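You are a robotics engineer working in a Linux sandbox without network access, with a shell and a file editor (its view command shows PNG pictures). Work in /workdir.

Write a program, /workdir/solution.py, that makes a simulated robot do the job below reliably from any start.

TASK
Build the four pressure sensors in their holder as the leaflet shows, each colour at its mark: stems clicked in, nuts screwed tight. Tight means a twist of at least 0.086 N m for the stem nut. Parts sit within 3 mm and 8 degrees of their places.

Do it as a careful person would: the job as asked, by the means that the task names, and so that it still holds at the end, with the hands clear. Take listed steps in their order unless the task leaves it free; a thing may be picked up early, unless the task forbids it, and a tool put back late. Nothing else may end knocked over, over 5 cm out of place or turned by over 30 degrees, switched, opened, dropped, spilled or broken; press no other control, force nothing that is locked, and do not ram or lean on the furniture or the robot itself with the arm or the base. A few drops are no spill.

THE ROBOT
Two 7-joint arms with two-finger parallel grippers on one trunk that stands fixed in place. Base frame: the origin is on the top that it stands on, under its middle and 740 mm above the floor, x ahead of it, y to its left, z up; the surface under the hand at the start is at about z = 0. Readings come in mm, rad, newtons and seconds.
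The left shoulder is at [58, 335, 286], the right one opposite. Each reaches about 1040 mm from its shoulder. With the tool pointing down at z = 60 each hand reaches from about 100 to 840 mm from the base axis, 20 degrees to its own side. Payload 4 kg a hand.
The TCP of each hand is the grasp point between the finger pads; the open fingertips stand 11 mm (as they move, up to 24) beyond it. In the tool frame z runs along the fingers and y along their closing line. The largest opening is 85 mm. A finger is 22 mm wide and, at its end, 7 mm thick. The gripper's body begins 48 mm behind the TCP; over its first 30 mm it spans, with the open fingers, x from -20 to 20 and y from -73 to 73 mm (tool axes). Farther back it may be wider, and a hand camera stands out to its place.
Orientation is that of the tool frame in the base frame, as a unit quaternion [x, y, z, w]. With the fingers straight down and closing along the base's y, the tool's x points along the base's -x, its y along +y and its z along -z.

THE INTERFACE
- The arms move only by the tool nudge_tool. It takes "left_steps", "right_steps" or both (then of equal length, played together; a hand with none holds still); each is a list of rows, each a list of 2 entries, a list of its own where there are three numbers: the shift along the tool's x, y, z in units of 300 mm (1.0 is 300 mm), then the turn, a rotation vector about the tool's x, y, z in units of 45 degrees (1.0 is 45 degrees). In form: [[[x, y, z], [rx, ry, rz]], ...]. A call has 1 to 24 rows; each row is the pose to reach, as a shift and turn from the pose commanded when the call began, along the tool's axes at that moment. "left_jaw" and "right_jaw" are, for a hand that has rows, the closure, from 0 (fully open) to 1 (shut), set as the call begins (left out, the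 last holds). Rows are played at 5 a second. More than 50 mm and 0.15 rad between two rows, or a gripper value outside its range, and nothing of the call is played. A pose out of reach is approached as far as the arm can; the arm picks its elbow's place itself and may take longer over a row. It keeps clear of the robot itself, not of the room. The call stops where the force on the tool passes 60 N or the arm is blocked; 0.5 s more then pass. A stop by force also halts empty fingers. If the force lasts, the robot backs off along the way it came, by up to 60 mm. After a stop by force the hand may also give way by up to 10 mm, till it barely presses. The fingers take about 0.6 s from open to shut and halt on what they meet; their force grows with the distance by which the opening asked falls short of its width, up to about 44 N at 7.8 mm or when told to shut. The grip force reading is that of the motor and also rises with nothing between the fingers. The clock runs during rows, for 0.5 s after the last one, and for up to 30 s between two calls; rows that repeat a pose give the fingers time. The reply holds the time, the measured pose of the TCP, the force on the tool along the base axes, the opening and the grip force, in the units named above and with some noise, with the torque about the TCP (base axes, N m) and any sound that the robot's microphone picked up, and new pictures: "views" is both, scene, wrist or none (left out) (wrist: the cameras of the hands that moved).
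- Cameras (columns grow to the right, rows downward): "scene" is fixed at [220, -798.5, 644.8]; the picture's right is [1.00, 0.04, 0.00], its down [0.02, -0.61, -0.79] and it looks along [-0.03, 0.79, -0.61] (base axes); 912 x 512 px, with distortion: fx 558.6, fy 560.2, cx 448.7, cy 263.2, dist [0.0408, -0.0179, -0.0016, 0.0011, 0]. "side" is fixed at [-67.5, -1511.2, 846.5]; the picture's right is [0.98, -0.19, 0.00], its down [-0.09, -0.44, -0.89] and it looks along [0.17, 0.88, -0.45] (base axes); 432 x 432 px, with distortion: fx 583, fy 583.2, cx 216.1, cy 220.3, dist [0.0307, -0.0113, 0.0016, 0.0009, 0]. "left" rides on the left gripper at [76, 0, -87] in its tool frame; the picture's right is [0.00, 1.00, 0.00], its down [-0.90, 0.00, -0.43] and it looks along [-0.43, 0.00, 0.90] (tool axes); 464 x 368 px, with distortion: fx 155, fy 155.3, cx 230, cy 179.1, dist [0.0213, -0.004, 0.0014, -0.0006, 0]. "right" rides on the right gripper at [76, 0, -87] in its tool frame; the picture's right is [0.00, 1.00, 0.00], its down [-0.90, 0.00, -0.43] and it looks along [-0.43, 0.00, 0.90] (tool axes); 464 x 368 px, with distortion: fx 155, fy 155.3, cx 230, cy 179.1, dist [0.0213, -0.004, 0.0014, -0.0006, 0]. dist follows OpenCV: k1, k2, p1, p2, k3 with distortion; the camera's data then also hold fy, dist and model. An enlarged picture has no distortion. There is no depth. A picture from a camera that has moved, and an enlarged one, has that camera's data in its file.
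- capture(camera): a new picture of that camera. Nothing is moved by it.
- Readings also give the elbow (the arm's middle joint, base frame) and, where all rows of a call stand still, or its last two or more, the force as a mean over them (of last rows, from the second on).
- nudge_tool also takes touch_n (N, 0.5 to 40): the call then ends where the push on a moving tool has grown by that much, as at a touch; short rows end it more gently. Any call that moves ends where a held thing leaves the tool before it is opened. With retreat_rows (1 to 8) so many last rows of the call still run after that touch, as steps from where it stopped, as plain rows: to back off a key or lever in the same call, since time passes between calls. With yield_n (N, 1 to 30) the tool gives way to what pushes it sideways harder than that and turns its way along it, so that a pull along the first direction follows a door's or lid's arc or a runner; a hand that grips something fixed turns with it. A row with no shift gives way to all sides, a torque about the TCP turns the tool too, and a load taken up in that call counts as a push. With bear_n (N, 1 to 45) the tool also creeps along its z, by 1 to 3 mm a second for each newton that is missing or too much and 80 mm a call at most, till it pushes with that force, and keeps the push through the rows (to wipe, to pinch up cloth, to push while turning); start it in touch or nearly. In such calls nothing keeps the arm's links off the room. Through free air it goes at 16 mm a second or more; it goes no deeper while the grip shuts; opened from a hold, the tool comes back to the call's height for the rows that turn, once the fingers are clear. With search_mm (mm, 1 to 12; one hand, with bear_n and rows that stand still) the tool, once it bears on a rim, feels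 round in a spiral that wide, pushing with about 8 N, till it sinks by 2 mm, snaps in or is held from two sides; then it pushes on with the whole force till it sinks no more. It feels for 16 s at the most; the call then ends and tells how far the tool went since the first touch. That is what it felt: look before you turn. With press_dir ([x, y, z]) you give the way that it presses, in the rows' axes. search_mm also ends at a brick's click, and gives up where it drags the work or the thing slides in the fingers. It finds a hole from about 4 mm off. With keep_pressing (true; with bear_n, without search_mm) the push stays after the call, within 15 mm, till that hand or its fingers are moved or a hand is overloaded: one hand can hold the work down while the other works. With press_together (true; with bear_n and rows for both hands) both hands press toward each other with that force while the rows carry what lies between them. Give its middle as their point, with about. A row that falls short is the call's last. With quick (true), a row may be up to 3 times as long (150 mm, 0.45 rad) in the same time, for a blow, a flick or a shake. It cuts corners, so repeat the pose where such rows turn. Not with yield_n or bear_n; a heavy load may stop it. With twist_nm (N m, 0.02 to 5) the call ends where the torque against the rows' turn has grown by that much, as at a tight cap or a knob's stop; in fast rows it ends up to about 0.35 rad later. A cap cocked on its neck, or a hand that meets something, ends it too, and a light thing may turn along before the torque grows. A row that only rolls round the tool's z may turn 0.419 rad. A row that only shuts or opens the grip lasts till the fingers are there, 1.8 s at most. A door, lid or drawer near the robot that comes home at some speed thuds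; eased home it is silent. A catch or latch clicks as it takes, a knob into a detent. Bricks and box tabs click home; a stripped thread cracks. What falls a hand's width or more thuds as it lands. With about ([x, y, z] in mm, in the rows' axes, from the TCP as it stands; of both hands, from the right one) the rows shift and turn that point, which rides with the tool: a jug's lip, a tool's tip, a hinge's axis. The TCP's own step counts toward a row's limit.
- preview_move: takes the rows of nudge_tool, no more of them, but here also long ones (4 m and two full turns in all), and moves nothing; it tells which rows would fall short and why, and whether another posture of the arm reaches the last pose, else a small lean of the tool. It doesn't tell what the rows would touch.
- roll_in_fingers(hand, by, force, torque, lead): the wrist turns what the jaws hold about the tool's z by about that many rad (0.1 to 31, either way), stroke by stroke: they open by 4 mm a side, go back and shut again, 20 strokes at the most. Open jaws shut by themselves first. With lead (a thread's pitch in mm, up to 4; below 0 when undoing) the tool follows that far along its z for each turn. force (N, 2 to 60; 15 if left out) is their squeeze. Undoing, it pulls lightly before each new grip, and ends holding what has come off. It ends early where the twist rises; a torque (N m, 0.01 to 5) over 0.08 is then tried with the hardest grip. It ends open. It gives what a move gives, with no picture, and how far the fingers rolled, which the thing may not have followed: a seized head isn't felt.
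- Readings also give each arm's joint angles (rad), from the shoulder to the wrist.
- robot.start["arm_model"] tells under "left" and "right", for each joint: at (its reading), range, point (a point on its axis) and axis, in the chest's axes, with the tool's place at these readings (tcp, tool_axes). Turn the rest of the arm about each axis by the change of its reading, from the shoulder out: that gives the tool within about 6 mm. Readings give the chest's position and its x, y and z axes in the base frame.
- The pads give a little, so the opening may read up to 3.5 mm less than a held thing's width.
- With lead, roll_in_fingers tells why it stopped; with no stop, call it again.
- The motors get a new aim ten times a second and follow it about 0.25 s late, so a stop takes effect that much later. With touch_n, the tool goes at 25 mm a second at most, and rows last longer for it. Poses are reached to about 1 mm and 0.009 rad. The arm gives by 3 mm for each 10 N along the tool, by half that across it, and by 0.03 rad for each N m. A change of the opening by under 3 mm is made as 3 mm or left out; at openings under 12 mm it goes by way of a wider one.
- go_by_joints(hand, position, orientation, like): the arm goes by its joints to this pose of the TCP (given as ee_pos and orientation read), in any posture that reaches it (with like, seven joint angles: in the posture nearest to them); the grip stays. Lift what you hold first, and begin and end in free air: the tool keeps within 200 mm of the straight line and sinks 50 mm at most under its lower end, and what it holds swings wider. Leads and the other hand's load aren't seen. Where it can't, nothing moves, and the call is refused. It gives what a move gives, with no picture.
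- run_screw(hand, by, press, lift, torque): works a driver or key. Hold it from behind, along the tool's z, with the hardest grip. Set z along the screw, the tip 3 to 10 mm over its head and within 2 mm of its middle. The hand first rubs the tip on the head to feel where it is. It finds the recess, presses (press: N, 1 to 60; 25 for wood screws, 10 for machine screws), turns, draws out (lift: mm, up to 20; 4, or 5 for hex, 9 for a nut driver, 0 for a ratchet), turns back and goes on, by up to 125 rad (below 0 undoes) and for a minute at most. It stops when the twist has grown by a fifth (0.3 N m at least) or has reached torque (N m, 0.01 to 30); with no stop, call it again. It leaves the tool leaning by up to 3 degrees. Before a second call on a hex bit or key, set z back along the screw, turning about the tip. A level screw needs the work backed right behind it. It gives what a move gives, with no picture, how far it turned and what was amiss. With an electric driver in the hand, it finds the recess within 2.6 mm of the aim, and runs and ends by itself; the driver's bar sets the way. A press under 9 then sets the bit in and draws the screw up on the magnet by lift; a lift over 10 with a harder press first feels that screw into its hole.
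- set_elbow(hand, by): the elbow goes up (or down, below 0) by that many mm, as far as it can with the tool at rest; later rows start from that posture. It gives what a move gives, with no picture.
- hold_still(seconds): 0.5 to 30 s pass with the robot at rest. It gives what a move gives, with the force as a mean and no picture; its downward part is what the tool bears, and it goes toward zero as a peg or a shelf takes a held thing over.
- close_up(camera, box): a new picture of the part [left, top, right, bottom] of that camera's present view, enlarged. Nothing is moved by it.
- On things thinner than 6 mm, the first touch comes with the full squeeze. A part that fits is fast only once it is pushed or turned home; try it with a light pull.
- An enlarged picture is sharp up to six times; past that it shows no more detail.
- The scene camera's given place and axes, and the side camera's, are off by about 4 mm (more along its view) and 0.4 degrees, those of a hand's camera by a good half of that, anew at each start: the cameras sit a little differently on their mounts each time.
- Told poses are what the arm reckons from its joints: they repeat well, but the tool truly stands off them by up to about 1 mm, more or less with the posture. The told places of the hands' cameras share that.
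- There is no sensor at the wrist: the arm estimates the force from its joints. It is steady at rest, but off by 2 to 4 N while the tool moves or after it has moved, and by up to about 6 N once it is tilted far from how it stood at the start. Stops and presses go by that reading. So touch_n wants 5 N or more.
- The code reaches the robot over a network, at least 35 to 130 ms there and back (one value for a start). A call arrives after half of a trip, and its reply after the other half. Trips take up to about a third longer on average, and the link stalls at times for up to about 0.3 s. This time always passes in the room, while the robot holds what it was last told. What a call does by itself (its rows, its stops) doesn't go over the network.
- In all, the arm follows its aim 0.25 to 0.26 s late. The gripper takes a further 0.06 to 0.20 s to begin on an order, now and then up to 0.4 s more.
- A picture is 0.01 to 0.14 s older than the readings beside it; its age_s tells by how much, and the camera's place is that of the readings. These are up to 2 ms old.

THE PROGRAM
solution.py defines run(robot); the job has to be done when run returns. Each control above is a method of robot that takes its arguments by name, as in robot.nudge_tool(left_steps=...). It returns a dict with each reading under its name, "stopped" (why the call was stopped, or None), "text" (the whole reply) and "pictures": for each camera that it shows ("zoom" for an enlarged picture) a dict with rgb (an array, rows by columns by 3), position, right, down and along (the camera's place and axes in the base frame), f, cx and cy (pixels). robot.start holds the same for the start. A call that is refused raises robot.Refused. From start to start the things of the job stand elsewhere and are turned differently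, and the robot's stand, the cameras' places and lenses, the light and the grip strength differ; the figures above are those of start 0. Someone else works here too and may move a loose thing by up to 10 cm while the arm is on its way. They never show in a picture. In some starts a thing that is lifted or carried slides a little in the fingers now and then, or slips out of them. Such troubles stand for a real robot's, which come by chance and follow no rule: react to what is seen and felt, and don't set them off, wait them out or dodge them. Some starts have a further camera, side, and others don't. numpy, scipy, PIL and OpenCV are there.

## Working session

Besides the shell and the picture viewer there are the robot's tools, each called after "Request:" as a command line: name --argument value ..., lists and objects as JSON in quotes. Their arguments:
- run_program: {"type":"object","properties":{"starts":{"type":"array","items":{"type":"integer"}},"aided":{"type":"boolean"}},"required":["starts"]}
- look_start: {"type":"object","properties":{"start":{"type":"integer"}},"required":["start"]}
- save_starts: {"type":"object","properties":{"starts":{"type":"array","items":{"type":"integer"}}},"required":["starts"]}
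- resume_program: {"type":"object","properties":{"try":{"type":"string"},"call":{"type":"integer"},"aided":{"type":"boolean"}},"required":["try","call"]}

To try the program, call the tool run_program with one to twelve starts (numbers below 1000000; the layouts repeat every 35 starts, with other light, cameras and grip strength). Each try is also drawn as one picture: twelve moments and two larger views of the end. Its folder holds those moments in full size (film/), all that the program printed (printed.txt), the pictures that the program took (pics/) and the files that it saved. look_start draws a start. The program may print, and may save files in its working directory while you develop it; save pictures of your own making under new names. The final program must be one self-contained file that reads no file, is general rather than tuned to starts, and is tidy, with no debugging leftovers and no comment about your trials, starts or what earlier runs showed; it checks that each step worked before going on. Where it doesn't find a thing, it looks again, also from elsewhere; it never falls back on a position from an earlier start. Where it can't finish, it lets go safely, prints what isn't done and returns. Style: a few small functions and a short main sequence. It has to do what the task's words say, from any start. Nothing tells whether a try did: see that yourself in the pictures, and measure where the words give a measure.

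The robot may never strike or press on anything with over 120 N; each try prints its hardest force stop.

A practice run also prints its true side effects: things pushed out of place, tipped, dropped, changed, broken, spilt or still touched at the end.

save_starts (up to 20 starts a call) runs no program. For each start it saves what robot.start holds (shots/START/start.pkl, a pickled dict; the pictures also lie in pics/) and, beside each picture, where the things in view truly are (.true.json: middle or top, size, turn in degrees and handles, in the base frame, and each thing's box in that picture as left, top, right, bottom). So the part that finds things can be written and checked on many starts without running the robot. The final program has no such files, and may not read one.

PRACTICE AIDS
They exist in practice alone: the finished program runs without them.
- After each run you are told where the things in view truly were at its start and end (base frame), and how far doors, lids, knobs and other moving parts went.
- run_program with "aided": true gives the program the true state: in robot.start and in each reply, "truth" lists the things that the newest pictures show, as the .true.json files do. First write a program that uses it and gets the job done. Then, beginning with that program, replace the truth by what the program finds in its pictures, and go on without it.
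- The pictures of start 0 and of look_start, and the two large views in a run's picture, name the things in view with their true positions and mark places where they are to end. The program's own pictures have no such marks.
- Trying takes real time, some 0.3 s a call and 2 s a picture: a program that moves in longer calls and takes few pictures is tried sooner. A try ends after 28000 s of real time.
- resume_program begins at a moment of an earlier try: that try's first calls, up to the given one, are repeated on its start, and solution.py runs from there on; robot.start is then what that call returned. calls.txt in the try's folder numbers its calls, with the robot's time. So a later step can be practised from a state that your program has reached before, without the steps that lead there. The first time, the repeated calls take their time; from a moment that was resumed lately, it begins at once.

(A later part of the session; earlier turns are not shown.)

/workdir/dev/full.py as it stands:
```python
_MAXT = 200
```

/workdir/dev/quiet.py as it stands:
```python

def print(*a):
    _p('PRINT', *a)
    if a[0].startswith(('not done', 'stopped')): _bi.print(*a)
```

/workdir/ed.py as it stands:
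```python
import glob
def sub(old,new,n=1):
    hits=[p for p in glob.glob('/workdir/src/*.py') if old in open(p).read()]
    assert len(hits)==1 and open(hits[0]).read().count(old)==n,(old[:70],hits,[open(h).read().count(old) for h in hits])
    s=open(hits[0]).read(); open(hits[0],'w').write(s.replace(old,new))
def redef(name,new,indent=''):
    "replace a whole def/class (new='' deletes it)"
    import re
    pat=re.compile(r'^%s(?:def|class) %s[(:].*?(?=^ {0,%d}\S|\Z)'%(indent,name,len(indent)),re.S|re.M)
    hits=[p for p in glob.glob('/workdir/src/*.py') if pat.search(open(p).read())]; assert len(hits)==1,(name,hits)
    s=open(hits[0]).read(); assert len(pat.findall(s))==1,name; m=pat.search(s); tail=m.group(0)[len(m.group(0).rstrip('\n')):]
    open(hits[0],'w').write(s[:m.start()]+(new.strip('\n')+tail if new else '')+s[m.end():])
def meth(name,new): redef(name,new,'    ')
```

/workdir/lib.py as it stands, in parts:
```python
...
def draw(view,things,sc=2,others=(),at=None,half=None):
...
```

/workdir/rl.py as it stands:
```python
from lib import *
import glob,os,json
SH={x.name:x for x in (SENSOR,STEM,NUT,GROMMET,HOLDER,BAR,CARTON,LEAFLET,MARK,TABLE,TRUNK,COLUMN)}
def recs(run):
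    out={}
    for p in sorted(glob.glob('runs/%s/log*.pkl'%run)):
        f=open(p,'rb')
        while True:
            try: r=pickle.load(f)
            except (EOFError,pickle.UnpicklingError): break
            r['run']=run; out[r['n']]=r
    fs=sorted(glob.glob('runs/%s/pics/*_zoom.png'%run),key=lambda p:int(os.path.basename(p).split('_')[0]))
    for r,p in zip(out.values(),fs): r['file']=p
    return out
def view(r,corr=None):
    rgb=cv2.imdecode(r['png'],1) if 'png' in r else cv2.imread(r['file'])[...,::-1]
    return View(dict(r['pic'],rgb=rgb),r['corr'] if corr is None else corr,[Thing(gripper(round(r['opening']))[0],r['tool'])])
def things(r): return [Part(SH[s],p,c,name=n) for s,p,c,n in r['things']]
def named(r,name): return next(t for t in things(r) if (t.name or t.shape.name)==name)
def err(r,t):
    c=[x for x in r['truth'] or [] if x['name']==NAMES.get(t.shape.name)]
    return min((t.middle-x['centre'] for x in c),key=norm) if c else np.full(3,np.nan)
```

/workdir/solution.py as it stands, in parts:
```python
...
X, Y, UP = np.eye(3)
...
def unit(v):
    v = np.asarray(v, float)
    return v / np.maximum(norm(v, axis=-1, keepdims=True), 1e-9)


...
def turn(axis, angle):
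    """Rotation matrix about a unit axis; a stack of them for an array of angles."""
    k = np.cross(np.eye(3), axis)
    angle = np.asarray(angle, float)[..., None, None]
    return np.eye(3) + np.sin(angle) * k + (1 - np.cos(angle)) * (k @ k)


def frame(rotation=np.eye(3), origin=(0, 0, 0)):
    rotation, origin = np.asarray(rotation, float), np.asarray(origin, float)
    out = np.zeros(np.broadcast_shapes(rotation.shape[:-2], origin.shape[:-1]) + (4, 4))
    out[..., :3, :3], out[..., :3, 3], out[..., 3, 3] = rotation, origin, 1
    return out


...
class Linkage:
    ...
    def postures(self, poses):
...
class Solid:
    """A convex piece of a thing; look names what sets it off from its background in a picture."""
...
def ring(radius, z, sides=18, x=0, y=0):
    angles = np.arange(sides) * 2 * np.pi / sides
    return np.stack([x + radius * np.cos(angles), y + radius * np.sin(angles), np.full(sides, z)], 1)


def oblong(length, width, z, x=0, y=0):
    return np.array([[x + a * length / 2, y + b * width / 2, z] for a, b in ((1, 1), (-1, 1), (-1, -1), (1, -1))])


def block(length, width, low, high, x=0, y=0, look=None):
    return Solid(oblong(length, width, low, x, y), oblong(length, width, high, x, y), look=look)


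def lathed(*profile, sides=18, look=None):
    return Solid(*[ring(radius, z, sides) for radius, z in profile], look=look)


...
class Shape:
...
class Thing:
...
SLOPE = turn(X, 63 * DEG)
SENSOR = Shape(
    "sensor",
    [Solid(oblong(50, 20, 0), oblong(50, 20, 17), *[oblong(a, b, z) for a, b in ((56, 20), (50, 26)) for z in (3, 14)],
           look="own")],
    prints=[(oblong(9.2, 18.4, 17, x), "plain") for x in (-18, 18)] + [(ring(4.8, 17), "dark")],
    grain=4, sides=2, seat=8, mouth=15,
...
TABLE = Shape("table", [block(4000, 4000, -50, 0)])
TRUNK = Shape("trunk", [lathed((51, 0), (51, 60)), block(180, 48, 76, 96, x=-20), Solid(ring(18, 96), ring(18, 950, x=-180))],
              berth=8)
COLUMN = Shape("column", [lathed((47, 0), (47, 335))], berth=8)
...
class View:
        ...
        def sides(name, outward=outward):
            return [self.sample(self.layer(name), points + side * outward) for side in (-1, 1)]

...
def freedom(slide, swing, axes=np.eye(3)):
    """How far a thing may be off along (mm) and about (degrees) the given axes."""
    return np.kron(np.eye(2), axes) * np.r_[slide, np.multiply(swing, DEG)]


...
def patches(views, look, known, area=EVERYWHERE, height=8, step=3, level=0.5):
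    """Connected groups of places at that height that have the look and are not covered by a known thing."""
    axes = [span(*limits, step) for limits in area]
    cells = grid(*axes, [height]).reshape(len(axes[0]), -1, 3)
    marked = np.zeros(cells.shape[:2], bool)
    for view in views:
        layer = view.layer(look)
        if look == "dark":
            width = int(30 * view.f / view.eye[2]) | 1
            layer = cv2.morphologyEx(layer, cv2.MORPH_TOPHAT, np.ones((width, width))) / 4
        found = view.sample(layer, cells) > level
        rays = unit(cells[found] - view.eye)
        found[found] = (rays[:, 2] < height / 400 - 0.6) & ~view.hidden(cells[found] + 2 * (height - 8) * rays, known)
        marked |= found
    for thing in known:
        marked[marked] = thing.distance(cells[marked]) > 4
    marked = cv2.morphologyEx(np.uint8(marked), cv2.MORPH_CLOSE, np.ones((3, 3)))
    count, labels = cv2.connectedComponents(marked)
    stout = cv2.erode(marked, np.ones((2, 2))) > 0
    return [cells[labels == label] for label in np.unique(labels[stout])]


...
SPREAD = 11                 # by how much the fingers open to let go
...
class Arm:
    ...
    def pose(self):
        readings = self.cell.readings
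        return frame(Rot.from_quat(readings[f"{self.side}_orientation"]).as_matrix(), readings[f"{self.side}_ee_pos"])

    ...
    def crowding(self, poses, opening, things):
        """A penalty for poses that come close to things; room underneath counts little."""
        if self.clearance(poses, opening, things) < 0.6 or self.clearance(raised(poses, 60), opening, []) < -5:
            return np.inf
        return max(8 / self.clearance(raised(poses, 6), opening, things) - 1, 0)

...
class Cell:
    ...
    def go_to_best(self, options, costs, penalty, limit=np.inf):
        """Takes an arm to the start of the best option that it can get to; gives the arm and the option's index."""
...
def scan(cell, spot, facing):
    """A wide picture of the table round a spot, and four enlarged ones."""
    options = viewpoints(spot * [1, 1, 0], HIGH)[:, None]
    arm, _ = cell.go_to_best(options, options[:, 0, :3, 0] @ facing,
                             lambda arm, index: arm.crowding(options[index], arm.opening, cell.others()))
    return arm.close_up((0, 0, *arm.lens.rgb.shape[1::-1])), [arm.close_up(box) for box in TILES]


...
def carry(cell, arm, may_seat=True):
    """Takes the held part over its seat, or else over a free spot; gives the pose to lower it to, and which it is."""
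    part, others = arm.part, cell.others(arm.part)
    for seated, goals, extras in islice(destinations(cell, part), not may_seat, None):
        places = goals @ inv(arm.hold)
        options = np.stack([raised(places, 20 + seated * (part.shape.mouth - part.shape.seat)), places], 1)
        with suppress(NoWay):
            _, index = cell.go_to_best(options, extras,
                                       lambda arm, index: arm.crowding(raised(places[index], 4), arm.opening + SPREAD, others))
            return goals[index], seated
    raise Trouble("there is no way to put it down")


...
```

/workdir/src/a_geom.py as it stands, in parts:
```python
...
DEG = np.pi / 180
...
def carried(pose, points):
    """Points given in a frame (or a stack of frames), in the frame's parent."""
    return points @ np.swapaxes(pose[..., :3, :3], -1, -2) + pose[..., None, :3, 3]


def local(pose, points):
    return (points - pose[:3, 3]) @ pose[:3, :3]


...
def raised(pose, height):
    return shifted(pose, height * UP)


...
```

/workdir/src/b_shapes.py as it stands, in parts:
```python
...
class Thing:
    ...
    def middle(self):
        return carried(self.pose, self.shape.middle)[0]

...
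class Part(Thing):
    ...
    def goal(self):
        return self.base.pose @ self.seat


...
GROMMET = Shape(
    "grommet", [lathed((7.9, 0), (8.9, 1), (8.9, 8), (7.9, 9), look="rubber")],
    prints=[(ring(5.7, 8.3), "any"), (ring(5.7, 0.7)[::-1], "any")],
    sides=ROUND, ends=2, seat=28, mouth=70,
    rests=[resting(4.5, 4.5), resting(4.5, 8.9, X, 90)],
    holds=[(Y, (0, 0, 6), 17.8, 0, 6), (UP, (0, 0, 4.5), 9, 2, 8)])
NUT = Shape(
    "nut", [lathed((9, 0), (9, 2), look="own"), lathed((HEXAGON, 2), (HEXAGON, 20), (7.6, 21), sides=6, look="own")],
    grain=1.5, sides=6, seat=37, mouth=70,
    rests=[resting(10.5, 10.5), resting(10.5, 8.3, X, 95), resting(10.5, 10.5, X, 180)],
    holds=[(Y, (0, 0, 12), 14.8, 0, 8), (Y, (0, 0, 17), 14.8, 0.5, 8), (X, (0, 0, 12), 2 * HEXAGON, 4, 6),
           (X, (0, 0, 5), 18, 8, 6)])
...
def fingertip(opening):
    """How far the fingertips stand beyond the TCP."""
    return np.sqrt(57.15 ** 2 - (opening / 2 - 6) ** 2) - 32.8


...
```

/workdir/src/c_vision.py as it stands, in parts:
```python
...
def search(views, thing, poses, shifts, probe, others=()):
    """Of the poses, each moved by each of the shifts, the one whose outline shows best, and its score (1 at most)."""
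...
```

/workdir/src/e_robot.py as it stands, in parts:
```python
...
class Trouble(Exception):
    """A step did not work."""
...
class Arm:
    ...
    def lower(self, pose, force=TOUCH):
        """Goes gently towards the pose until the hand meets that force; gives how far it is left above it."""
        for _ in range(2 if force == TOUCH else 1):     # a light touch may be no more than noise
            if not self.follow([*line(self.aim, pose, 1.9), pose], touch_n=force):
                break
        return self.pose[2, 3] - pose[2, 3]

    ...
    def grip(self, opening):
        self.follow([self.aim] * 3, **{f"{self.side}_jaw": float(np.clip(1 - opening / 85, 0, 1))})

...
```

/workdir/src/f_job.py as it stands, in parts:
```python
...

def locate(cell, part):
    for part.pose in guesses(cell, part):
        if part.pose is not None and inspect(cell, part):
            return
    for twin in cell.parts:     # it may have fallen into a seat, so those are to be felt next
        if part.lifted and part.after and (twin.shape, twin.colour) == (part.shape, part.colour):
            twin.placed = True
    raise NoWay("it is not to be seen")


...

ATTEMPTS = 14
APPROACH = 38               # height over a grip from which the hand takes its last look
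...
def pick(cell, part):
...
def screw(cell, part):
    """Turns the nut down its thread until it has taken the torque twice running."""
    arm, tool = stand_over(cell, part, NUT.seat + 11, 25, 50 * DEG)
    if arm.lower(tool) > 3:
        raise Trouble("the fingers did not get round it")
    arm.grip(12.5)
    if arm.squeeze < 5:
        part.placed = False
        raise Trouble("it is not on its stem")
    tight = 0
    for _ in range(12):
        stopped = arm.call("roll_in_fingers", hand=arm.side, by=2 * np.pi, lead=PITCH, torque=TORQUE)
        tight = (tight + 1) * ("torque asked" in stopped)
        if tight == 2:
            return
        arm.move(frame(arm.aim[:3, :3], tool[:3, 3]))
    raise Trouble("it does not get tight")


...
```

View /workdir/tmp/m.png

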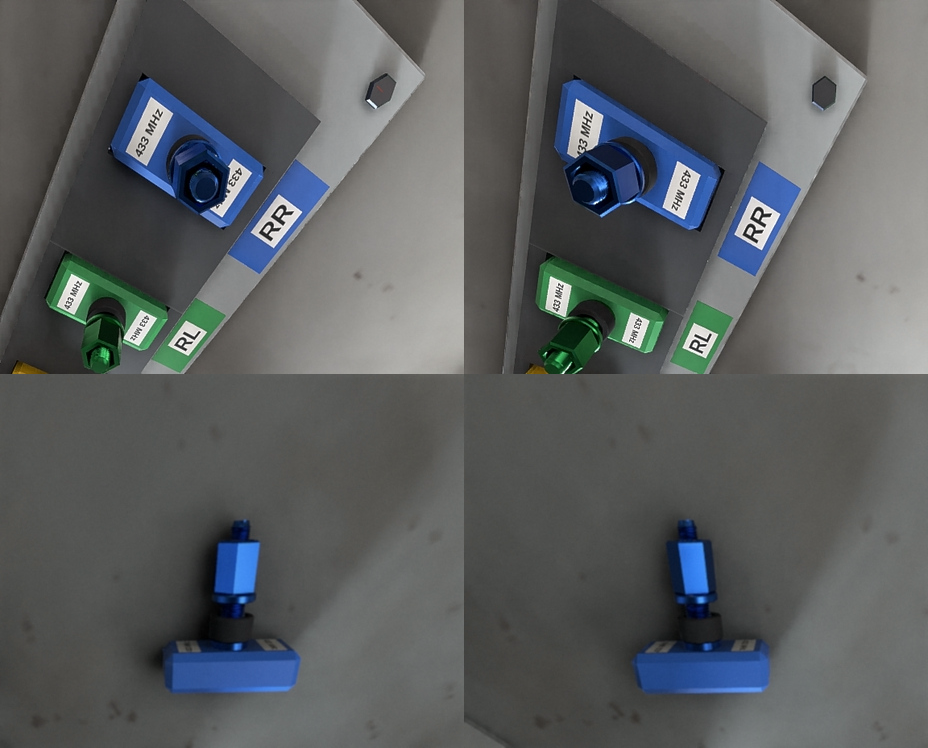

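```bash
cd /workdir && cat > tmp/a.py <<'E'
from ed import *
sub("""    locate(cell, part)
    try:
        arm = pick(cell, part)
""","""    locate(cell, part)
    if part.shape in (GROMMET, NUT) and norm(part.middle[:2] - part.goal[:2, 3]) < 11 and part.middle[2] < 66:
        part.placed = True      # it seems to have dropped onto its stem, which is felt next
        cell.decoys.append(part.pose)
        return
    try:
        arm = pick(cell, part)
""")
sub("""    if arm.lower(tool) > 3:
        raise Trouble("the fingers did not get round it")
    arm.grip(12.5)
    if arm.squeeze < 5:
        part.placed = False
        raise Trouble("it is not on its stem")
""","""    if arm.lower(tool) < 3:
        arm.grip(12.5)
    if arm.squeeze < 5:
        part.placed = False
        raise Trouble("the fingers did not find it on its stem")
""")
E
python3 - < tmp/a.py; n=$(grep "CHAOS drop green sensor's stem" runs/033_start6/log.txt | awk '{print $1}'); ./ev 033_start6 $((n-140)) $((n+130)) 130 | grep -v "blue\|yellow"; grep -n " 2508\.[0-9] \| 2434\.[0-9] " runs/033_start6/calls.txt | head -3; ls runs/033_start6/state_13*
```

```text
455 < seen 0.80 green stem  [321.5 -187.8 6.4] ax[-0.33 -0.94 -0.1 ] ERR[-0.5 0.2 0.4] 
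463 TROUBLE the fingers did not get hold of it
463 > build_in green stem
468 < seen 0.79 green stem  [320.6 -191.4 6.4] ax[-0.35 -0.93 -0.1 ] ERR[-0.4 0.6 0.4] 
478 TROUBLE the fingers did not get hold of it
478 > build_in green stem
484 < seen 0.80 green stem  [318.6 -196. 6.4] ax[-0.34 -0.94 -0.1 ] ERR[-0.4 -1. 0.4] 
496 TROUBLE the fingers did not get hold of it
496 > build_in green stem
502 < seen 0.81 green stem  [317.3 -199.8 6.4] ax[-0.35 -0.93 -0.1 ] ERR[-0.7 0.2 0.4] 
515 TROUBLE the fingers did not get hold of it
515 > build_in green stem
523 < seen 0.79 green stem  [315.3 -204. 6.4] ax[-0.34 -0.94 -0.1 ] ERR[-0.7 0. 0.4] 
532 TROUBLE the fingers did not get hold of it
532 > build_in green stem
537 < seen 0.75 green stem  [313.8 -210.3 6.4] ax[-0.32 -0.94 -0.1 ] ERR[-1.2 -0.3 0.4] 
550 < carry [526.6 -203.3 9.2],False
553 > build_in green stem
562 < seen 0.96 green stem  [539.9 -181.4 6.4] ax[0.5 0.86 -0.1 ] ERR[-1.1 -1.4 0.4] 
573 < carry [540. -153.1 9.2],False
576 > build_in green stem
581 < seen 0.98 green stem  [540.1 -179.6 6.4] ax[-0.01 -0.99 -0.1 ] ERR[-0.9 -0.6 0.4] 
593 CHAOS drop green stem at [15.1 -7.2 54.9]
594 TROUBLE it slipped out of the fingers
594 > build_in green stem
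599 < seen 0.58 green stem  [265.9 33.8 31.4] ax[-0.99 -0.03 -0.1 ] ERR[-0.1 -1.2 1.4] 
611 < carry [279.7 33.9 16. ],True 
643 < carry [563.3 -166.6 9.2],False
665 < carry [526.6 -156.7 9.2],False
685 TROUBLE it slipped out of the fingers
717 TROUBLE the fingers did not get hold of it
1320:1320 2434.1 s nudge_tool
1321:1321 2434.3 s preview_move
1384:1384 2508.2 s nudge_tool
runs/033_start6/state_1305.pkl
runs/033_start6/state_1320.pkl
```

```bash
cd /workdir && cat > tmp/a.py <<'E'
from rl import *
import re
for f in sorted(glob.glob('runs/0[23]*/log.txt')):
    run=f.split('/')[1]
    if int(run[:3])<26: continue
    L=open(f).read().split('\n'); R=None
    for i,l in enumerate(L):
        if '< reach_for' in l and re.search(r'stem .*,(54.40|53)',l):
            R=R or recs(run); n=int(l.split()[0]); r=R.get(n+1)
            if not r: continue
            name=re.search(r'reach_for (.*stem)',l).group(1); p=named(r,name); tool=raised(r['tool'],-38)
            ends=local(tool,carried(p.pose,np.array([[0,0,0],[0,0,54.]])))
            j=next((x for x in L[i+1:i+9] if '_jaw' in x),'')
            m=re.search(r'(\[[^]]*\]) F (\[[^]]*\]).* o([\d.]+) g(\d+)',j)
            print(run[:3],run[9:],n,'tilt %2.0f slant %.2f'%(np.arccos(-tool[2,2])/DEG,abs(tool[2,1])),'foot x %.1f d %.1f | tip x %.1f d %.1f'%(ends[0,0],fingertip(54.4)-ends[0,2],ends[1,0],fingertip(54.4)-ends[1,2]),m and (m.group(3),m.group(4)))
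E
python3 - < tmp/a.py; cat > tmp/a.py <<'E'
from rl import *
R=recs('033_start6')
ns=[n for n in R if 450<n<550 and R[n]['fn'][-1].startswith(('pick','inspect'))]
ns=ns[:3]+ns[-3:]
ims=[draw(view(R[n]),[],1) for n in ns]
cv2.imwrite('tmp/m.png',np.vstack([np.hstack(ims[:3]),np.hstack(ims[3:])]))
E
python3 - < tmp/a.py
```

```text
027 1 241 tilt  1 slant 0.00 foot x -0.7 d 7.6 | tip x -11.2 d 2.2 ('54.0', '33')
027 11 328 tilt  0 slant 0.00 foot x -7.3 d 6.8 | tip x -8.5 d 1.4 ('53.9', '28')
027 16 203 tilt  1 slant 0.00 foot x -0.9 d 7.3 | tip x -11.2 d 1.7 ('54.0', '41')
028 17 306 tilt  0 slant 0.00 foot x -0.9 d 6.8 | tip x 0.4 d 1.4 ('54.0', '39')
028 17 453 tilt  0 slant 0.00 foot x -3.9 d 7.1 | tip x -3.8 d 1.6 ('54.0', '39')
028 19 315 tilt  0 slant 0.00 foot x -0.5 d 7.1 | tip x -0.4 d 1.6 ('53.9', '34')
028 20 397 tilt  0 slant 0.00 foot x 4.5 d 7.3 | tip x 4.4 d 1.8 ('54.0', '33')
028 20 503 tilt  0 slant 0.00 foot x -4.2 d 6.9 | tip x -4.2 d 1.3 ('54.0', '32')
028 21 494 tilt  1 slant 0.00 foot x 0.6 d 4.5 | tip x 11.0 d -0.9 ('44.0', '3')
028 21 509 tilt 30 slant 0.02 foot x 3.5 d 4.8 | tip x 3.4 d -0.7 ('54.0', '41')
028 21 624 tilt  1 slant 0.00 foot x 2.5 d 7.2 | tip x -7.9 d 1.7 ('54.0', '41')
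029 37 320 tilt 52 slant 0.02 foot x -6.6 d 7.3 | tip x -8.6 d 2.0 ('54.1', '36')
029 42 206 tilt  1 slant 0.00 foot x -8.3 d 7.8 | tip x 1.9 d 2.4 ('54.0', '36')
029 42 262 tilt  0 slant 0.00 foot x -4.7 d 7.5 | tip x -6.3 d 1.9 ('54.0', '36')
029 42 311 tilt  1 slant 0.00 foot x 0.4 d 5.5 | tip x 10.6 d 0.3 ('45.2', '0')
029 42 325 tilt 30 slant 0.03 foot x 8.6 d 5.3 | tip x 7.2 d -0.0 ('54.0', '36')
029 45 449 tilt 15 slant 0.00 foot x 7.2 d 7.1 | tip x 8.6 d 1.7 ('54.0', '41')
029 53 212 tilt  1 slant 0.00 foot x 0.3 d 7.5 | tip x 10.7 d 1.9 ('54.1', '37')
029 58 321 tilt 16 slant 0.00 foot x 0.0 d 3.8 | tip x 11.5 d 1.4 ('54.0', '34')
029 61 313 tilt  0 slant 0.00 foot x -7.6 d 7.0 | tip x -7.5 d 1.3 ('54.0', '28')
029 63 196 tilt 45 slant 0.01 foot x -6.9 d 5.5 | tip x -8.4 d -0.1 ('53.5', '30')
030 36 206 tilt  1 slant 0.00 foot x -0.4 d 7.7 | tip x -10.6 d 2.0 ('54.0', '41')
030 41 300 tilt  3 slant 0.04 foot x 1.5 d 5.8 | tip x 10.1 d -2.0 ('45.6', '0')
030 41 316 tilt  3 slant 0.05 foot x 1.9 d 6.1 | tip x 10.6 d -2.0 ('45.6', '1')
030 41 333 tilt  3 slant 0.04 foot x -0.7 d 6.3 | tip x -9.2 d -1.5 ('45.6', '1')
030 41 351 tilt  2 slant 0.04 foot x -5.4 d 6.3 | tip x -9.4 d 2.5 ('54.0', '44')
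030 43 337 tilt 15 slant 0.00 foot x 7.3 d 4.8 | tip x 9.0 d -0.7 ('54.3', '38')
030 46 334 tilt  0 slant 0.00 foot x -7.9 d 7.8 | tip x -9.3 d 2.0 ('54.1', '24')
030 64 279 tilt  1 slant 0.00 foot x -0.7 d 7.2 | tip x -10.8 d 1.9 ('54.0', '32')
030 64 370 tilt  1 slant 0.02 foot x 6.7 d 7.3 | tip x 9.6 d 2.5 ('54.0', '32')
030 65 202 tilt  0 slant 0.00 foot x -7.3 d 7.5 | tip x -7.5 d 1.8 ('53.9', '32')
030 65 287 tilt 11 slant 0.19 foot x -0.8 d 5.2 | tip x -0.9 d -0.3 ('53.9', '31')
030 67 230 tilt  1 slant 0.01 foot x 6.6 d 7.3 | tip x 9.4 d 2.3 ('54.0', '24')
030 67 283 tilt  1 slant 0.00 foot x 11.4 d 6.9 | tip x 0.9 d 1.6 ('53.5', '24')
030 67 339 tilt  1 slant 0.00 foot x -0.3 d 6.8 | tip x -11.0 d 1.5 ('53.5', '25')
030 95 446 tilt 15 slant 0.00 foot x 3.0 d 7.6 | tip x 4.4 d 2.2 ('54.0', '42')
031 35 215 tilt 15 slant 0.00 foot x 3.9 d 7.3 | tip x 3.9 d 1.5 ('54.0', '44')
031 35 330 tilt  2 slant 0.03 foot x -6.1 d 6.9 | tip x -10.3 d 2.9 ('54.0', '45')
031 39 299 tilt  8 slant 0.00 foot x -0.4 d 7.5 | tip x 0.1 d 1.8 ('53.8', '33')
031 39 405 tilt  0 slant 0.00 foot x 0.5 d 7.4 | tip x -1.2 d 1.9 ('53.8', '33')
031 44 246 tilt  1 slant 0.00 foot x -8.2 d 7.5 | tip x 2.4 d 2.1 ('53.9', '30')
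031 44 333 tilt  0 slant 0.00 foot x -8.6 d 7.1 | tip x -8.3 d 1.3 ('53.9', '33')
031 49 318 tilt  1 slant 0.00 foot x 11.9 d 6.9 | tip x 1.6 d 1.6 ('53.5', '24')
031 51 201 tilt  1 slant 0.00 foot x -0.3 d 7.3 | tip x -10.5 d 2.0 ('53.5', '29')
031 52 204 tilt  0 slant 0.00 foot x -0.2 d 7.4 | tip x 1.2 d 2.0 ('54.1', '40')
031 55 242 tilt  0 slant 0.00 foot x 4.5 d 7.6 | tip x 4.6 d 1.7 ('54.1', '33')
031 55 297 tilt  0 slant 0.00 foot x 0.1 d 6.9 | tip x -0.0 d 1.1 ('54.1', '32')
031 56 379 tilt 15 slant 0.01 foot x 0.2 d 5.4 | tip x -1.3 d -0.3 ('54.1', '40')
032 50 167 tilt 15 slant 0.00 foot x 1.8 d 7.1 | tip x 3.3 d 1.5 ('54.1', '35')
033 1 300 tilt  1 slant 0.01 foot x -0.9 d 7.7 | tip x -11.2 d 1.9 ('54.0', '32')
033 12 647 tilt 30 slant 0.01 foot x 7.6 d 7.8 | tip x 7.8 d 2.2 ('54.0', '35')
033 12 713 tilt  0 slant 0.00 foot x -0.3 d 7.1 | tip x -0.4 d 1.5 None
033 33 605 tilt  0 slant 0.01 foot x 6.5 d 6.5 | tip x 8.0 d 1.3 ('54.1', '29')
033 6 458 tilt  3 slant 0.05 foot x 1.1 d 6.4 | tip x 9.8 d -1.9 ('46.1', '2')
033 6 473 tilt  3 slant 0.05 foot x 2.3 d 5.5 | tip x 10.8 d -2.6 ('42.8', '4')
033 6 491 tilt  3 slant 0.04 foot x -1.1 d 7.0 | tip x -9.4 d -0.8 ('44.0', '5')
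033 6 510 tilt  3 slant 0.04 foot x -1.2 d 6.0 | tip x -9.8 d -1.8 ('43.2', '5')
033 6 527 tilt  6 slant 0.00 foot x 0.6 d 5.6 | tip x 10.4 d -1.2 ('44.0', '4')
033 6 541 tilt 16 slant 0.00 foot x -0.3 d 4.0 | tip x -11.7 d 1.5 ('54.1', '35')
033 6 637 tilt  0 slant 0.00 foot x 0.6 d 6.8 | tip x -0.8 d 1.4 ('54.1', '35')
033 6 794 tilt 15 slant 0.01 foot x 4.3 d 5.4 | tip x 4.4 d -0.1 ('54.1', '35')
```

View /workdir/tmp/m.png

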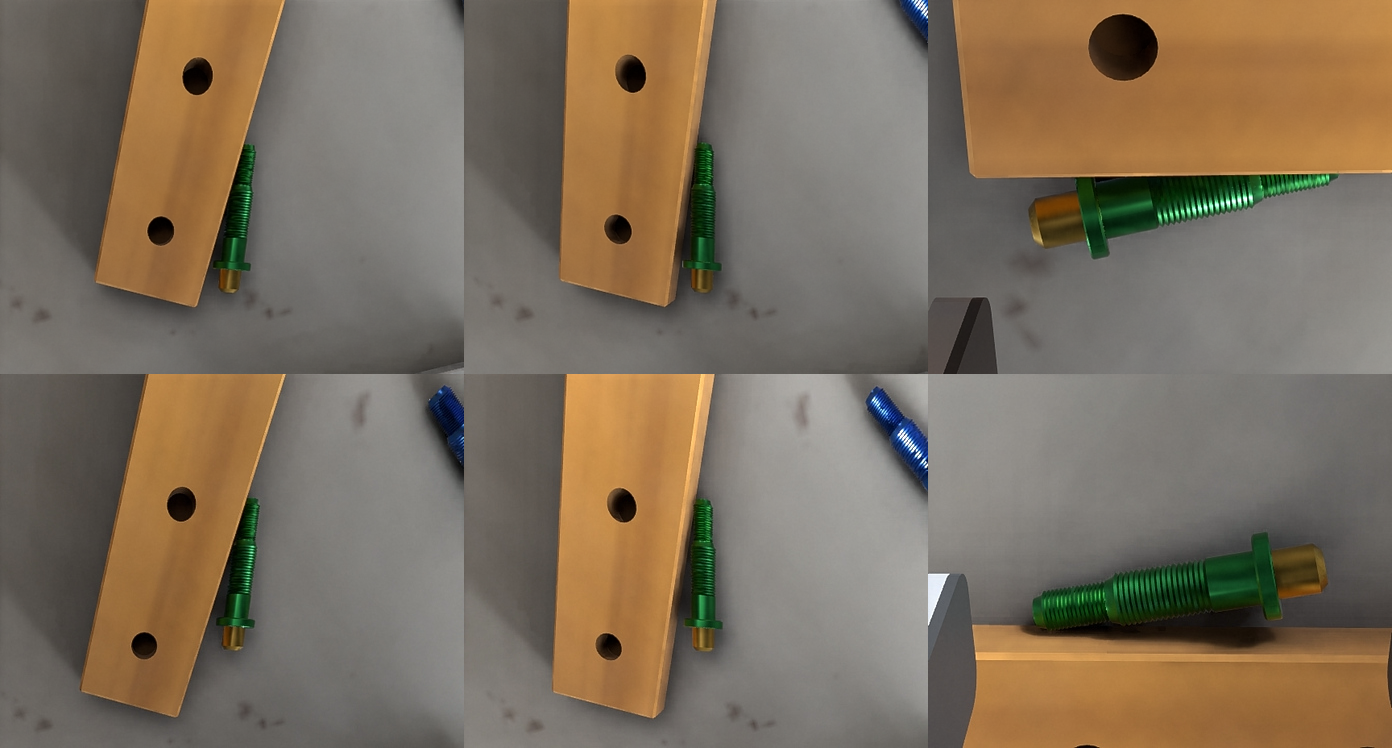

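```bash
cd /workdir && cat > tmp/a.py <<'E'
from ed import *
sub("ATTEMPTS = 14","ATTEMPTS = 18")
E
python3 - < tmp/a.py; echo /workdir/runs/033_start6/state_1320.pkl > tmp/resume.txt && ./mk dev/full.py dev/quiet.py
```

```text
stopped: smoke not done: everything calls 11 sim 0 real 0 cpu 1 {} 1599 solution.py
```

Request:
resume_program --try "033_start6" --call 1320

```text
start 6: the program ran to its end; ended at 2826 s after 145 calls; force stops 0; side effects: none; picture: runs/034_start6/film.png
truly, at the start (base frame, mm): wheel sensor middle [248.0, 260.0, 9.0], turned 99.0 degrees; rubber grommet middle [206.0, -72.0, 5.0], turned -78.0 degrees; wheel sensor middle [155.0, 422.0, 9.0], turned -94.0 degrees; rubber grommet middle [136.0, 106.0, 5.0], turned 140.0 degrees; wheel sensor middle [228.0, 324.0, 9.0], turned -68.0 degrees; rubber grommet middle [60.0, -81.0, 5.0], turned 98.0 degrees; wheel sensor middle [336.0, 443.0, 9.0], turned -12.0 degrees; rubber grommet middle [72.0, 202.0, 5.0], turned 144.0 degrees; sensor stem middle [305.0, -281.0, 34.0], turned -119.0 degrees; stem nut middle [90.0, -132.0, 11.0], turned 42.0 degrees; sensor stem middle [221.0, -307.0, 6.0], turned -107.0 degrees; stem nut middle [154.0, -167.0, 11.0], turned -126.0 degrees; sensor stem middle [322.0, -188.0, 6.0], turned -40.0 degrees; stem nut middle [136.0, -313.0, 11.0], turned 12.0 degrees; sensor stem middle [225.0, -227.0, 6.0], turned 11.0 degrees; stem nut middle [160.0, -5.0, 11.0], turned -31.0 degrees
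truly, at the end (base frame, mm): wheel sensor middle [280.0, 175.0, 17.0], turned 90.0 degrees; rubber grommet middle [280.0, -35.0, 33.0], turned 16.0 degrees; wheel sensor middle [280.0, 105.0, 17.0], turned 91.0 degrees; rubber grommet middle [280.0, 34.0, 33.0], turned 70.0 degrees; wheel sensor middle [280.0, 35.0, 17.0], turned -90.0 degrees; rubber grommet middle [280.0, 175.0, 33.0], turned 150.0 degrees; wheel sensor middle [280.0, -35.0, 17.0], turned -89.0 degrees; rubber grommet middle [279.0, 105.0, 33.0], turned -28.0 degrees; sensor stem middle [280.0, 175.0, 43.0], turned 132.0 degrees; stem nut middle [280.0, 175.0, 54.0], turned 121.0 degrees; sensor stem middle [280.0, 105.0, 43.0], turned 60.0 degrees; stem nut middle [280.0, 105.0, 54.0], turned 168.0 degrees; sensor stem middle [280.0, 35.0, 43.0], turned -104.0 degrees; stem nut middle [280.0, 35.0, 54.0], turned 94.0 degrees; sensor stem middle [280.0, -35.0, 43.0], turned -136.0 degrees; stem nut middle [280.0, -35.0, 48.0], turned -63.0 degrees
not done: nothing
calls 145 sim 2826 real 393 cpu 26 {'inspect': 20, 'build_in': 24}
```

```bash
cd /workdir && cp -r src old/src_c11 && ./ev 034_start6 0 200 120 | tail -12; ./mk final; python3 -m pyflakes solution.py 2>&1 | head; cat > tmp/a.py <<'E'
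import ast,re,collections
s=open('solution.py').read(); t=ast.parse(s)
names=collections.Counter(re.findall(r'[A-Za-z_]\w*',s))
defs=set()
for n in ast.walk(t):
    if isinstance(n,(ast.FunctionDef,ast.ClassDef)): defs.add(n.name)
    if isinstance(n,ast.alias): defs.add(n.asname or n.name)
    if isinstance(n,ast.Name) and isinstance(n.ctx,ast.Store): defs.add(n.id)
    if isinstance(n,ast.Attribute) and isinstance(n.ctx,ast.Store): defs.add(n.attr)
print('once:',[d for d in defs if names[d]<2])
for f in ast.walk(t):
    if isinstance(f,ast.FunctionDef):
        loads={n.id for n in ast.walk(f) if isinstance(n,ast.Name) and isinstance(n.ctx,ast.Load)}
        st={n.id for n in ast.walk(f) if isinstance(n,ast.Name) and isinstance(n.ctx,ast.Store)}|{a.arg for a in f.args.args}
        u=st-loads-{'_','self'}
        if u: print('unused',f.name,u)
print(sorted([(f.end_lineno-f.lineno+1,f.name) for f in ast.walk(t) if isinstance(f,ast.FunctionDef)])[-6:])
print(max(map(len,s.split('\n'))), sum(len(l)>120 for l in s.split('\n')))
print([l for l in s.split('\n') if re.search(r'open\(|pickle|truth|trial|debug|TODO|print\(',l)])
E
python3 - < tmp/a.py
```

```text
2 > build_in blue nut
7 < seen 0.36 blue nut  [285.7 -28.8 30.3] ax[-0.53 -0.85 -0.09]
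18 < find_part blue nut 0.48 [233.5 -51.9 18.5] ax[0. 0. 1.]
71 < find_part blue nut 0.42 [279.4 -39.4 33.3] ax[-0.75 -0.65 -0.09]
77 < seen 0.36 blue nut  [281. -35.7 50.3] ax[-0.03 -0.16 -0.99]
86 < find_part blue nut 0.00, None 
91 < find_part blue nut 0.00, None 
97 < seen 0.35 blue nut  [231.1 -21.8 16.3] ax[1. 0. -0.09]
104 < seen 0.35 blue nut  [283.7 -43.4 31.3] ax[0.04 -1. -0.09]
104 < find_part blue nut 0.32 [275. -40.9 33.5] ax[0. 0. 1.] 
104 < find_part blue nut 0.47 [275. -40.9 33.5] ax[0. 0. 1.] 
113 < seen 0.49 blue nut  [285.4 -39.6 39.9] ax[-0.17 -0.12 0.98]
stopped: smoke not done: everything 1500 solution.py
python3.13: No module named pyflakes
once: ['run', '__post_init__']
unused patches {'count'}
[(21, 'call'), (21, 'transfers'), (22, 'insert'), (22, 'match_patch'), (24, 'fetch'), (25, 'outline')]
133 26
['                print(f"{part.name}: {trouble}")', '        print(f"stopped: {trouble}")', '    print("not done:", ", ".join(undone) or "nothing")']
```

```bash
cd /workdir && cat > tmp/a.py <<'E'
from ed import *
sub("    count, labels = cv2.connectedComponents(marked)\n","    labels = cv2.connectedComponents(marked)[1]\n")
E
python3 - < tmp/a.py; ./mk final; cp solution.py tmp/before.py; awk 'length>120 {print}' solution.py
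```

```text
stopped: smoke not done: everything 1500 solution.py
    return frame(first[:3, :3] @ Rot.from_rotvec(shares * swing).as_matrix(), first[:3, 3] + shares * (last - first)[:3, 3])
        lean = np.arctan2(np.hypot(x, y), z) - np.arctan2(self.fore * np.sin(bend), self.upper + self.fore * np.cos(bend))
                prints=[(oblong(420, 297, 1, y=148.5) @ SLOPE.T, "light"), (oblong(135, 43, 1, 125, 66) @ SLOPE.T, "dark")],
TRUNK = Shape("trunk", [lathed((51, 0), (51, 60)), block(180, 48, 76, 96, x=-20), Solid(ring(18, 96), ring(18, 950, x=-180))],
FIXTURES = [Thing(TABLE, frame()), Thing(TRUNK, frame())] + [Thing(COLUMN, frame(origin=(60, y, 0))) for y in (-330, 330)]
        """The direction of sharp edges at each pixel, as a vector of twice their angle that is short where there are none."""
        tensor = cv2.GaussianBlur(np.dstack([right ** 2 - down ** 2, 2 * right * down, right ** 2 + down ** 2]), (0, 0), 1.2)
            return sharp * inside * np.clip(0.5 + 1.7 * outside + np.subtract(*sides("dark", 1.6 * unit(outward))), 0, 1)
    faces = [oblong(34.07, 5.1, 11, 34.07 / 2 - end, side * (opening / 2 + 4.13)) @ turn(Y, 90 * DEG).T for side in (-1, 1)]
        pads = fit(views, pads.at(frame(tool[:3, :3], pose[:3, 3])), freedom([3] * 3, [0.3] * 3), reaches=(0.8, 0.5, 0.3))
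        thing.pose = fit(views, thing.at(pose), freedom([3, 3, 0], [0, 0, 50 / thing.shape.radius]), others, (2, 1, 1)).pose
    axis = part.pose[:3, 0] if abs(part.pose[2, 2]) > 0.7 else unit(UP - part.pose[2, 2] * part.pose[:3, 2] * (part.shape is SENSOR))
    """Batches of matches, the likeliest first; those on things of its colour, where only a mishap takes it, count less."""
            yield [(score - doubt, pose) for score, pose in (match_patch(views, part, rest, cells, others) for cells in groups)]
    """Batches of matches: at dark patches on the table, then all over a small area or at faint patches in a large one."""
    pose = best_of([(score, pose) for score, pose in matches if score > 0.4 and tints(views, pose, "vivid").min() > 0.55])[1]
        self.links = Linkage(start["arm_model"][side], frame(np.transpose(start["chest axes"]), start["chest position"]))
        self.call("nudge_tool", **self.steps([self.aim] * 2), bear_n=10, search_mm=4, press_dir=(-self.aim[2, :3]).tolist())
                room = min(room, (thing.distance(centres[near]) - 1.15 * radii[near]).min() - (berth or thing.shape.berth))
        posture, roll = self.links.postures(pose), self.links.roll_sign * self.cell.readings[f"{self.side}_joint angles"][-1]
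        for height in sorted({max(height, min(self.aim[2, 3], goal[2, 3])) for height in (70, 110, 150, 220, 300, 380)}):
        cell.parts.append(Part(shape, colour="dark" if shape is GROMMET else sensor.colour, name=f"{sensor.name}'s {shape.name}",
                               base=sensor, seat=raised(frame(), shape.seat - SENSOR.seat), after=cell.parts[-len(POCKETS)]))
        first, *rooms = [min(other.distance(corners + gone * way).min() for other in others) for gone in span(0, PUSH, 6)]
                                       lambda arm, index: arm.crowding(raised(places[index], 4), arm.opening + SPREAD, others))
    """Takes a hand upright over a placed part, with room to roll; gives it and its pose with the tips at that height."""
```

```bash
cd /workdir && cat > tmp/a.py <<'E'
from ed import *
def br(a,b,n): sub(a+' '+b, a+'\n'+' '*n+b)
br("Rot.from_rotvec(shares * swing).as_matrix(),","first[:3, 3] + shares",17)
br("np.arctan2(self.fore * np.sin(bend),","self.upper + self.fore",58)
br('''@ SLOPE.T, "light"),''',"(oblong(135",24)
sub('''TRUNK = Shape("trunk", [lathed((51, 0), (51, 60)), block(180, 48, 76, 96, x=-20), Solid(ring(18, 96), ring(18, 950, x=-180))],
              berth=8)''','''TRUNK = Shape("trunk", [lathed((51, 0), (51, 60)), block(180, 48, 76, 96, x=-20),
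                        Solid(ring(18, 96), ring(18, 950, x=-180))], berth=8)''')
sub('''FIXTURES = [Thing(TABLE, frame()), Thing(TRUNK, frame())] + [Thing(COLUMN, frame(origin=(60, y, 0))) for y in (-330, 330)]''',
'''FIXTURES = ([Thing(TABLE, frame()), Thing(TRUNK, frame())]
            + [Thing(COLUMN, frame(origin=(60, y, 0))) for y in (-330, 330)])''')
sub("The direction of sharp edges at each pixel, as a vector of twice their angle that is short where there are none.","The direction of sharp edges at each pixel, as a vector of twice their angle; short where there are none.")
br("right ** 2 + down ** 2]),","(0, 0), 1.2)",34)
br('''sides("dark", 1.6 * unit(outward))),''',"0, 1)",44)
br("@ turn(Y, 90 * DEG).T","for side in (-1, 1)]",13)
br("freedom([3] * 3, [0.3] * 3),","reaches=",19)
br("50 / thing.shape.radius]),","others, (2, 1, 1))",25)
sub('''    axis = part.pose[:3, 0] if abs(part.pose[2, 2]) > 0.7 else unit(UP - part.pose[2, 2] * part.pose[:3, 2] * (part.shape is SENSOR))''',
'''    axis = (part.pose[:3, 0] if abs(part.pose[2, 2]) > 0.7
            else unit(UP - part.pose[2, 2] * part.pose[:3, 2] * (part.shape is SENSOR)))''')
sub("Batches of matches, the likeliest first; those on things of its colour, where only a mishap takes it, count less.","Batches of matches, the likeliest first; those on things of the part's own colour count less.")
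br("yield [(score - doubt, pose)","for score, pose in",19)
sub("Batches of matches: at dark patches on the table, then all over a small area or at faint patches in a large one.","Batches of matches: at dark patches, then all over a small area or at faint patches in a large one.")
br("for score, pose in matches","if score > 0.4",20)
br('''start["arm_model"][side],''',"frame(np.transpose",29)
br("search_mm=4,","press_dir=",18)
br("1.15 * radii[near]).min()","- (berth or",27)
sub('''        posture, roll = self.links.postures(pose), self.links.roll_sign * self.cell.readings[f"{self.side}_joint angles"][-1]''',
'''        posture = self.links.postures(pose)
        roll = self.links.roll_sign * self.cell.readings[f"{self.side}_joint angles"][-1]''')
br("min(self.aim[2, 3], goal[2, 3]))","for height in (70",30)
sub('''else sensor.colour, name=f"{sensor.name}'s {shape.name}",
                               base=sensor, seat=raised(frame(), shape.seat - SENSOR.seat), after=''','''else sensor.colour,
                               name=f"{sensor.name}'s {shape.name}", base=sensor,
                               seat=raised(frame(), shape.seat - SENSOR.seat), after=''')
br(".min() for other in others)","for gone in span",25)
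sub('''cell.go_to_best(options, extras,
                                       lambda arm, index: arm.crowding(raised(places[index], 4), arm.opening + SPREAD, others))''',
'''cell.go_to_best(
                options, extras,
                lambda arm, index: arm.crowding(raised(places[index], 4), arm.opening + SPREAD, others))''')
sub("Takes a hand upright over a placed part, with room to roll; gives it and its pose with the tips at that height.","Takes a hand upright over a placed part, with room to roll; gives it and its pose with the tips that high.")
E
python3 - < tmp/a.py; ./mk final; awk 'length>120 {print}' solution.py; cat > tmp/a.py <<'E'
import ast,difflib
a,b=[ast.unparse(ast.parse(open(f).read())).split('\n') for f in ('tmp/before.py','solution.py')]
for l in difflib.unified_diff(a,b,n=0,lineterm=''):
    if l[0]=='+': print(l[:130])
E
python3 - < tmp/a.py; cp -r src old/src_c12; md5sum solution.py
```

```text
stopped: smoke not done: everything 1520 solution.py
+++ 
+        """The direction of sharp edges at each pixel, as a vector of twice their angle; short where there are none."""
+    """Batches of matches, the likeliest first; those on things of the part's own colour count less."""
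+    """Batches of matches: at dark patches, then all over a small area or at faint patches in a large one."""
+        posture = self.links.postures(pose)
+        roll = self.links.roll_sign * self.cell.readings[f'{self.side}_joint angles'][-1]
+    """Takes a hand upright over a placed part, with room to roll; gives it and its pose with the tips that high."""
f9f1e857538a81a740af5cdf9b2b7472  solution.py
```

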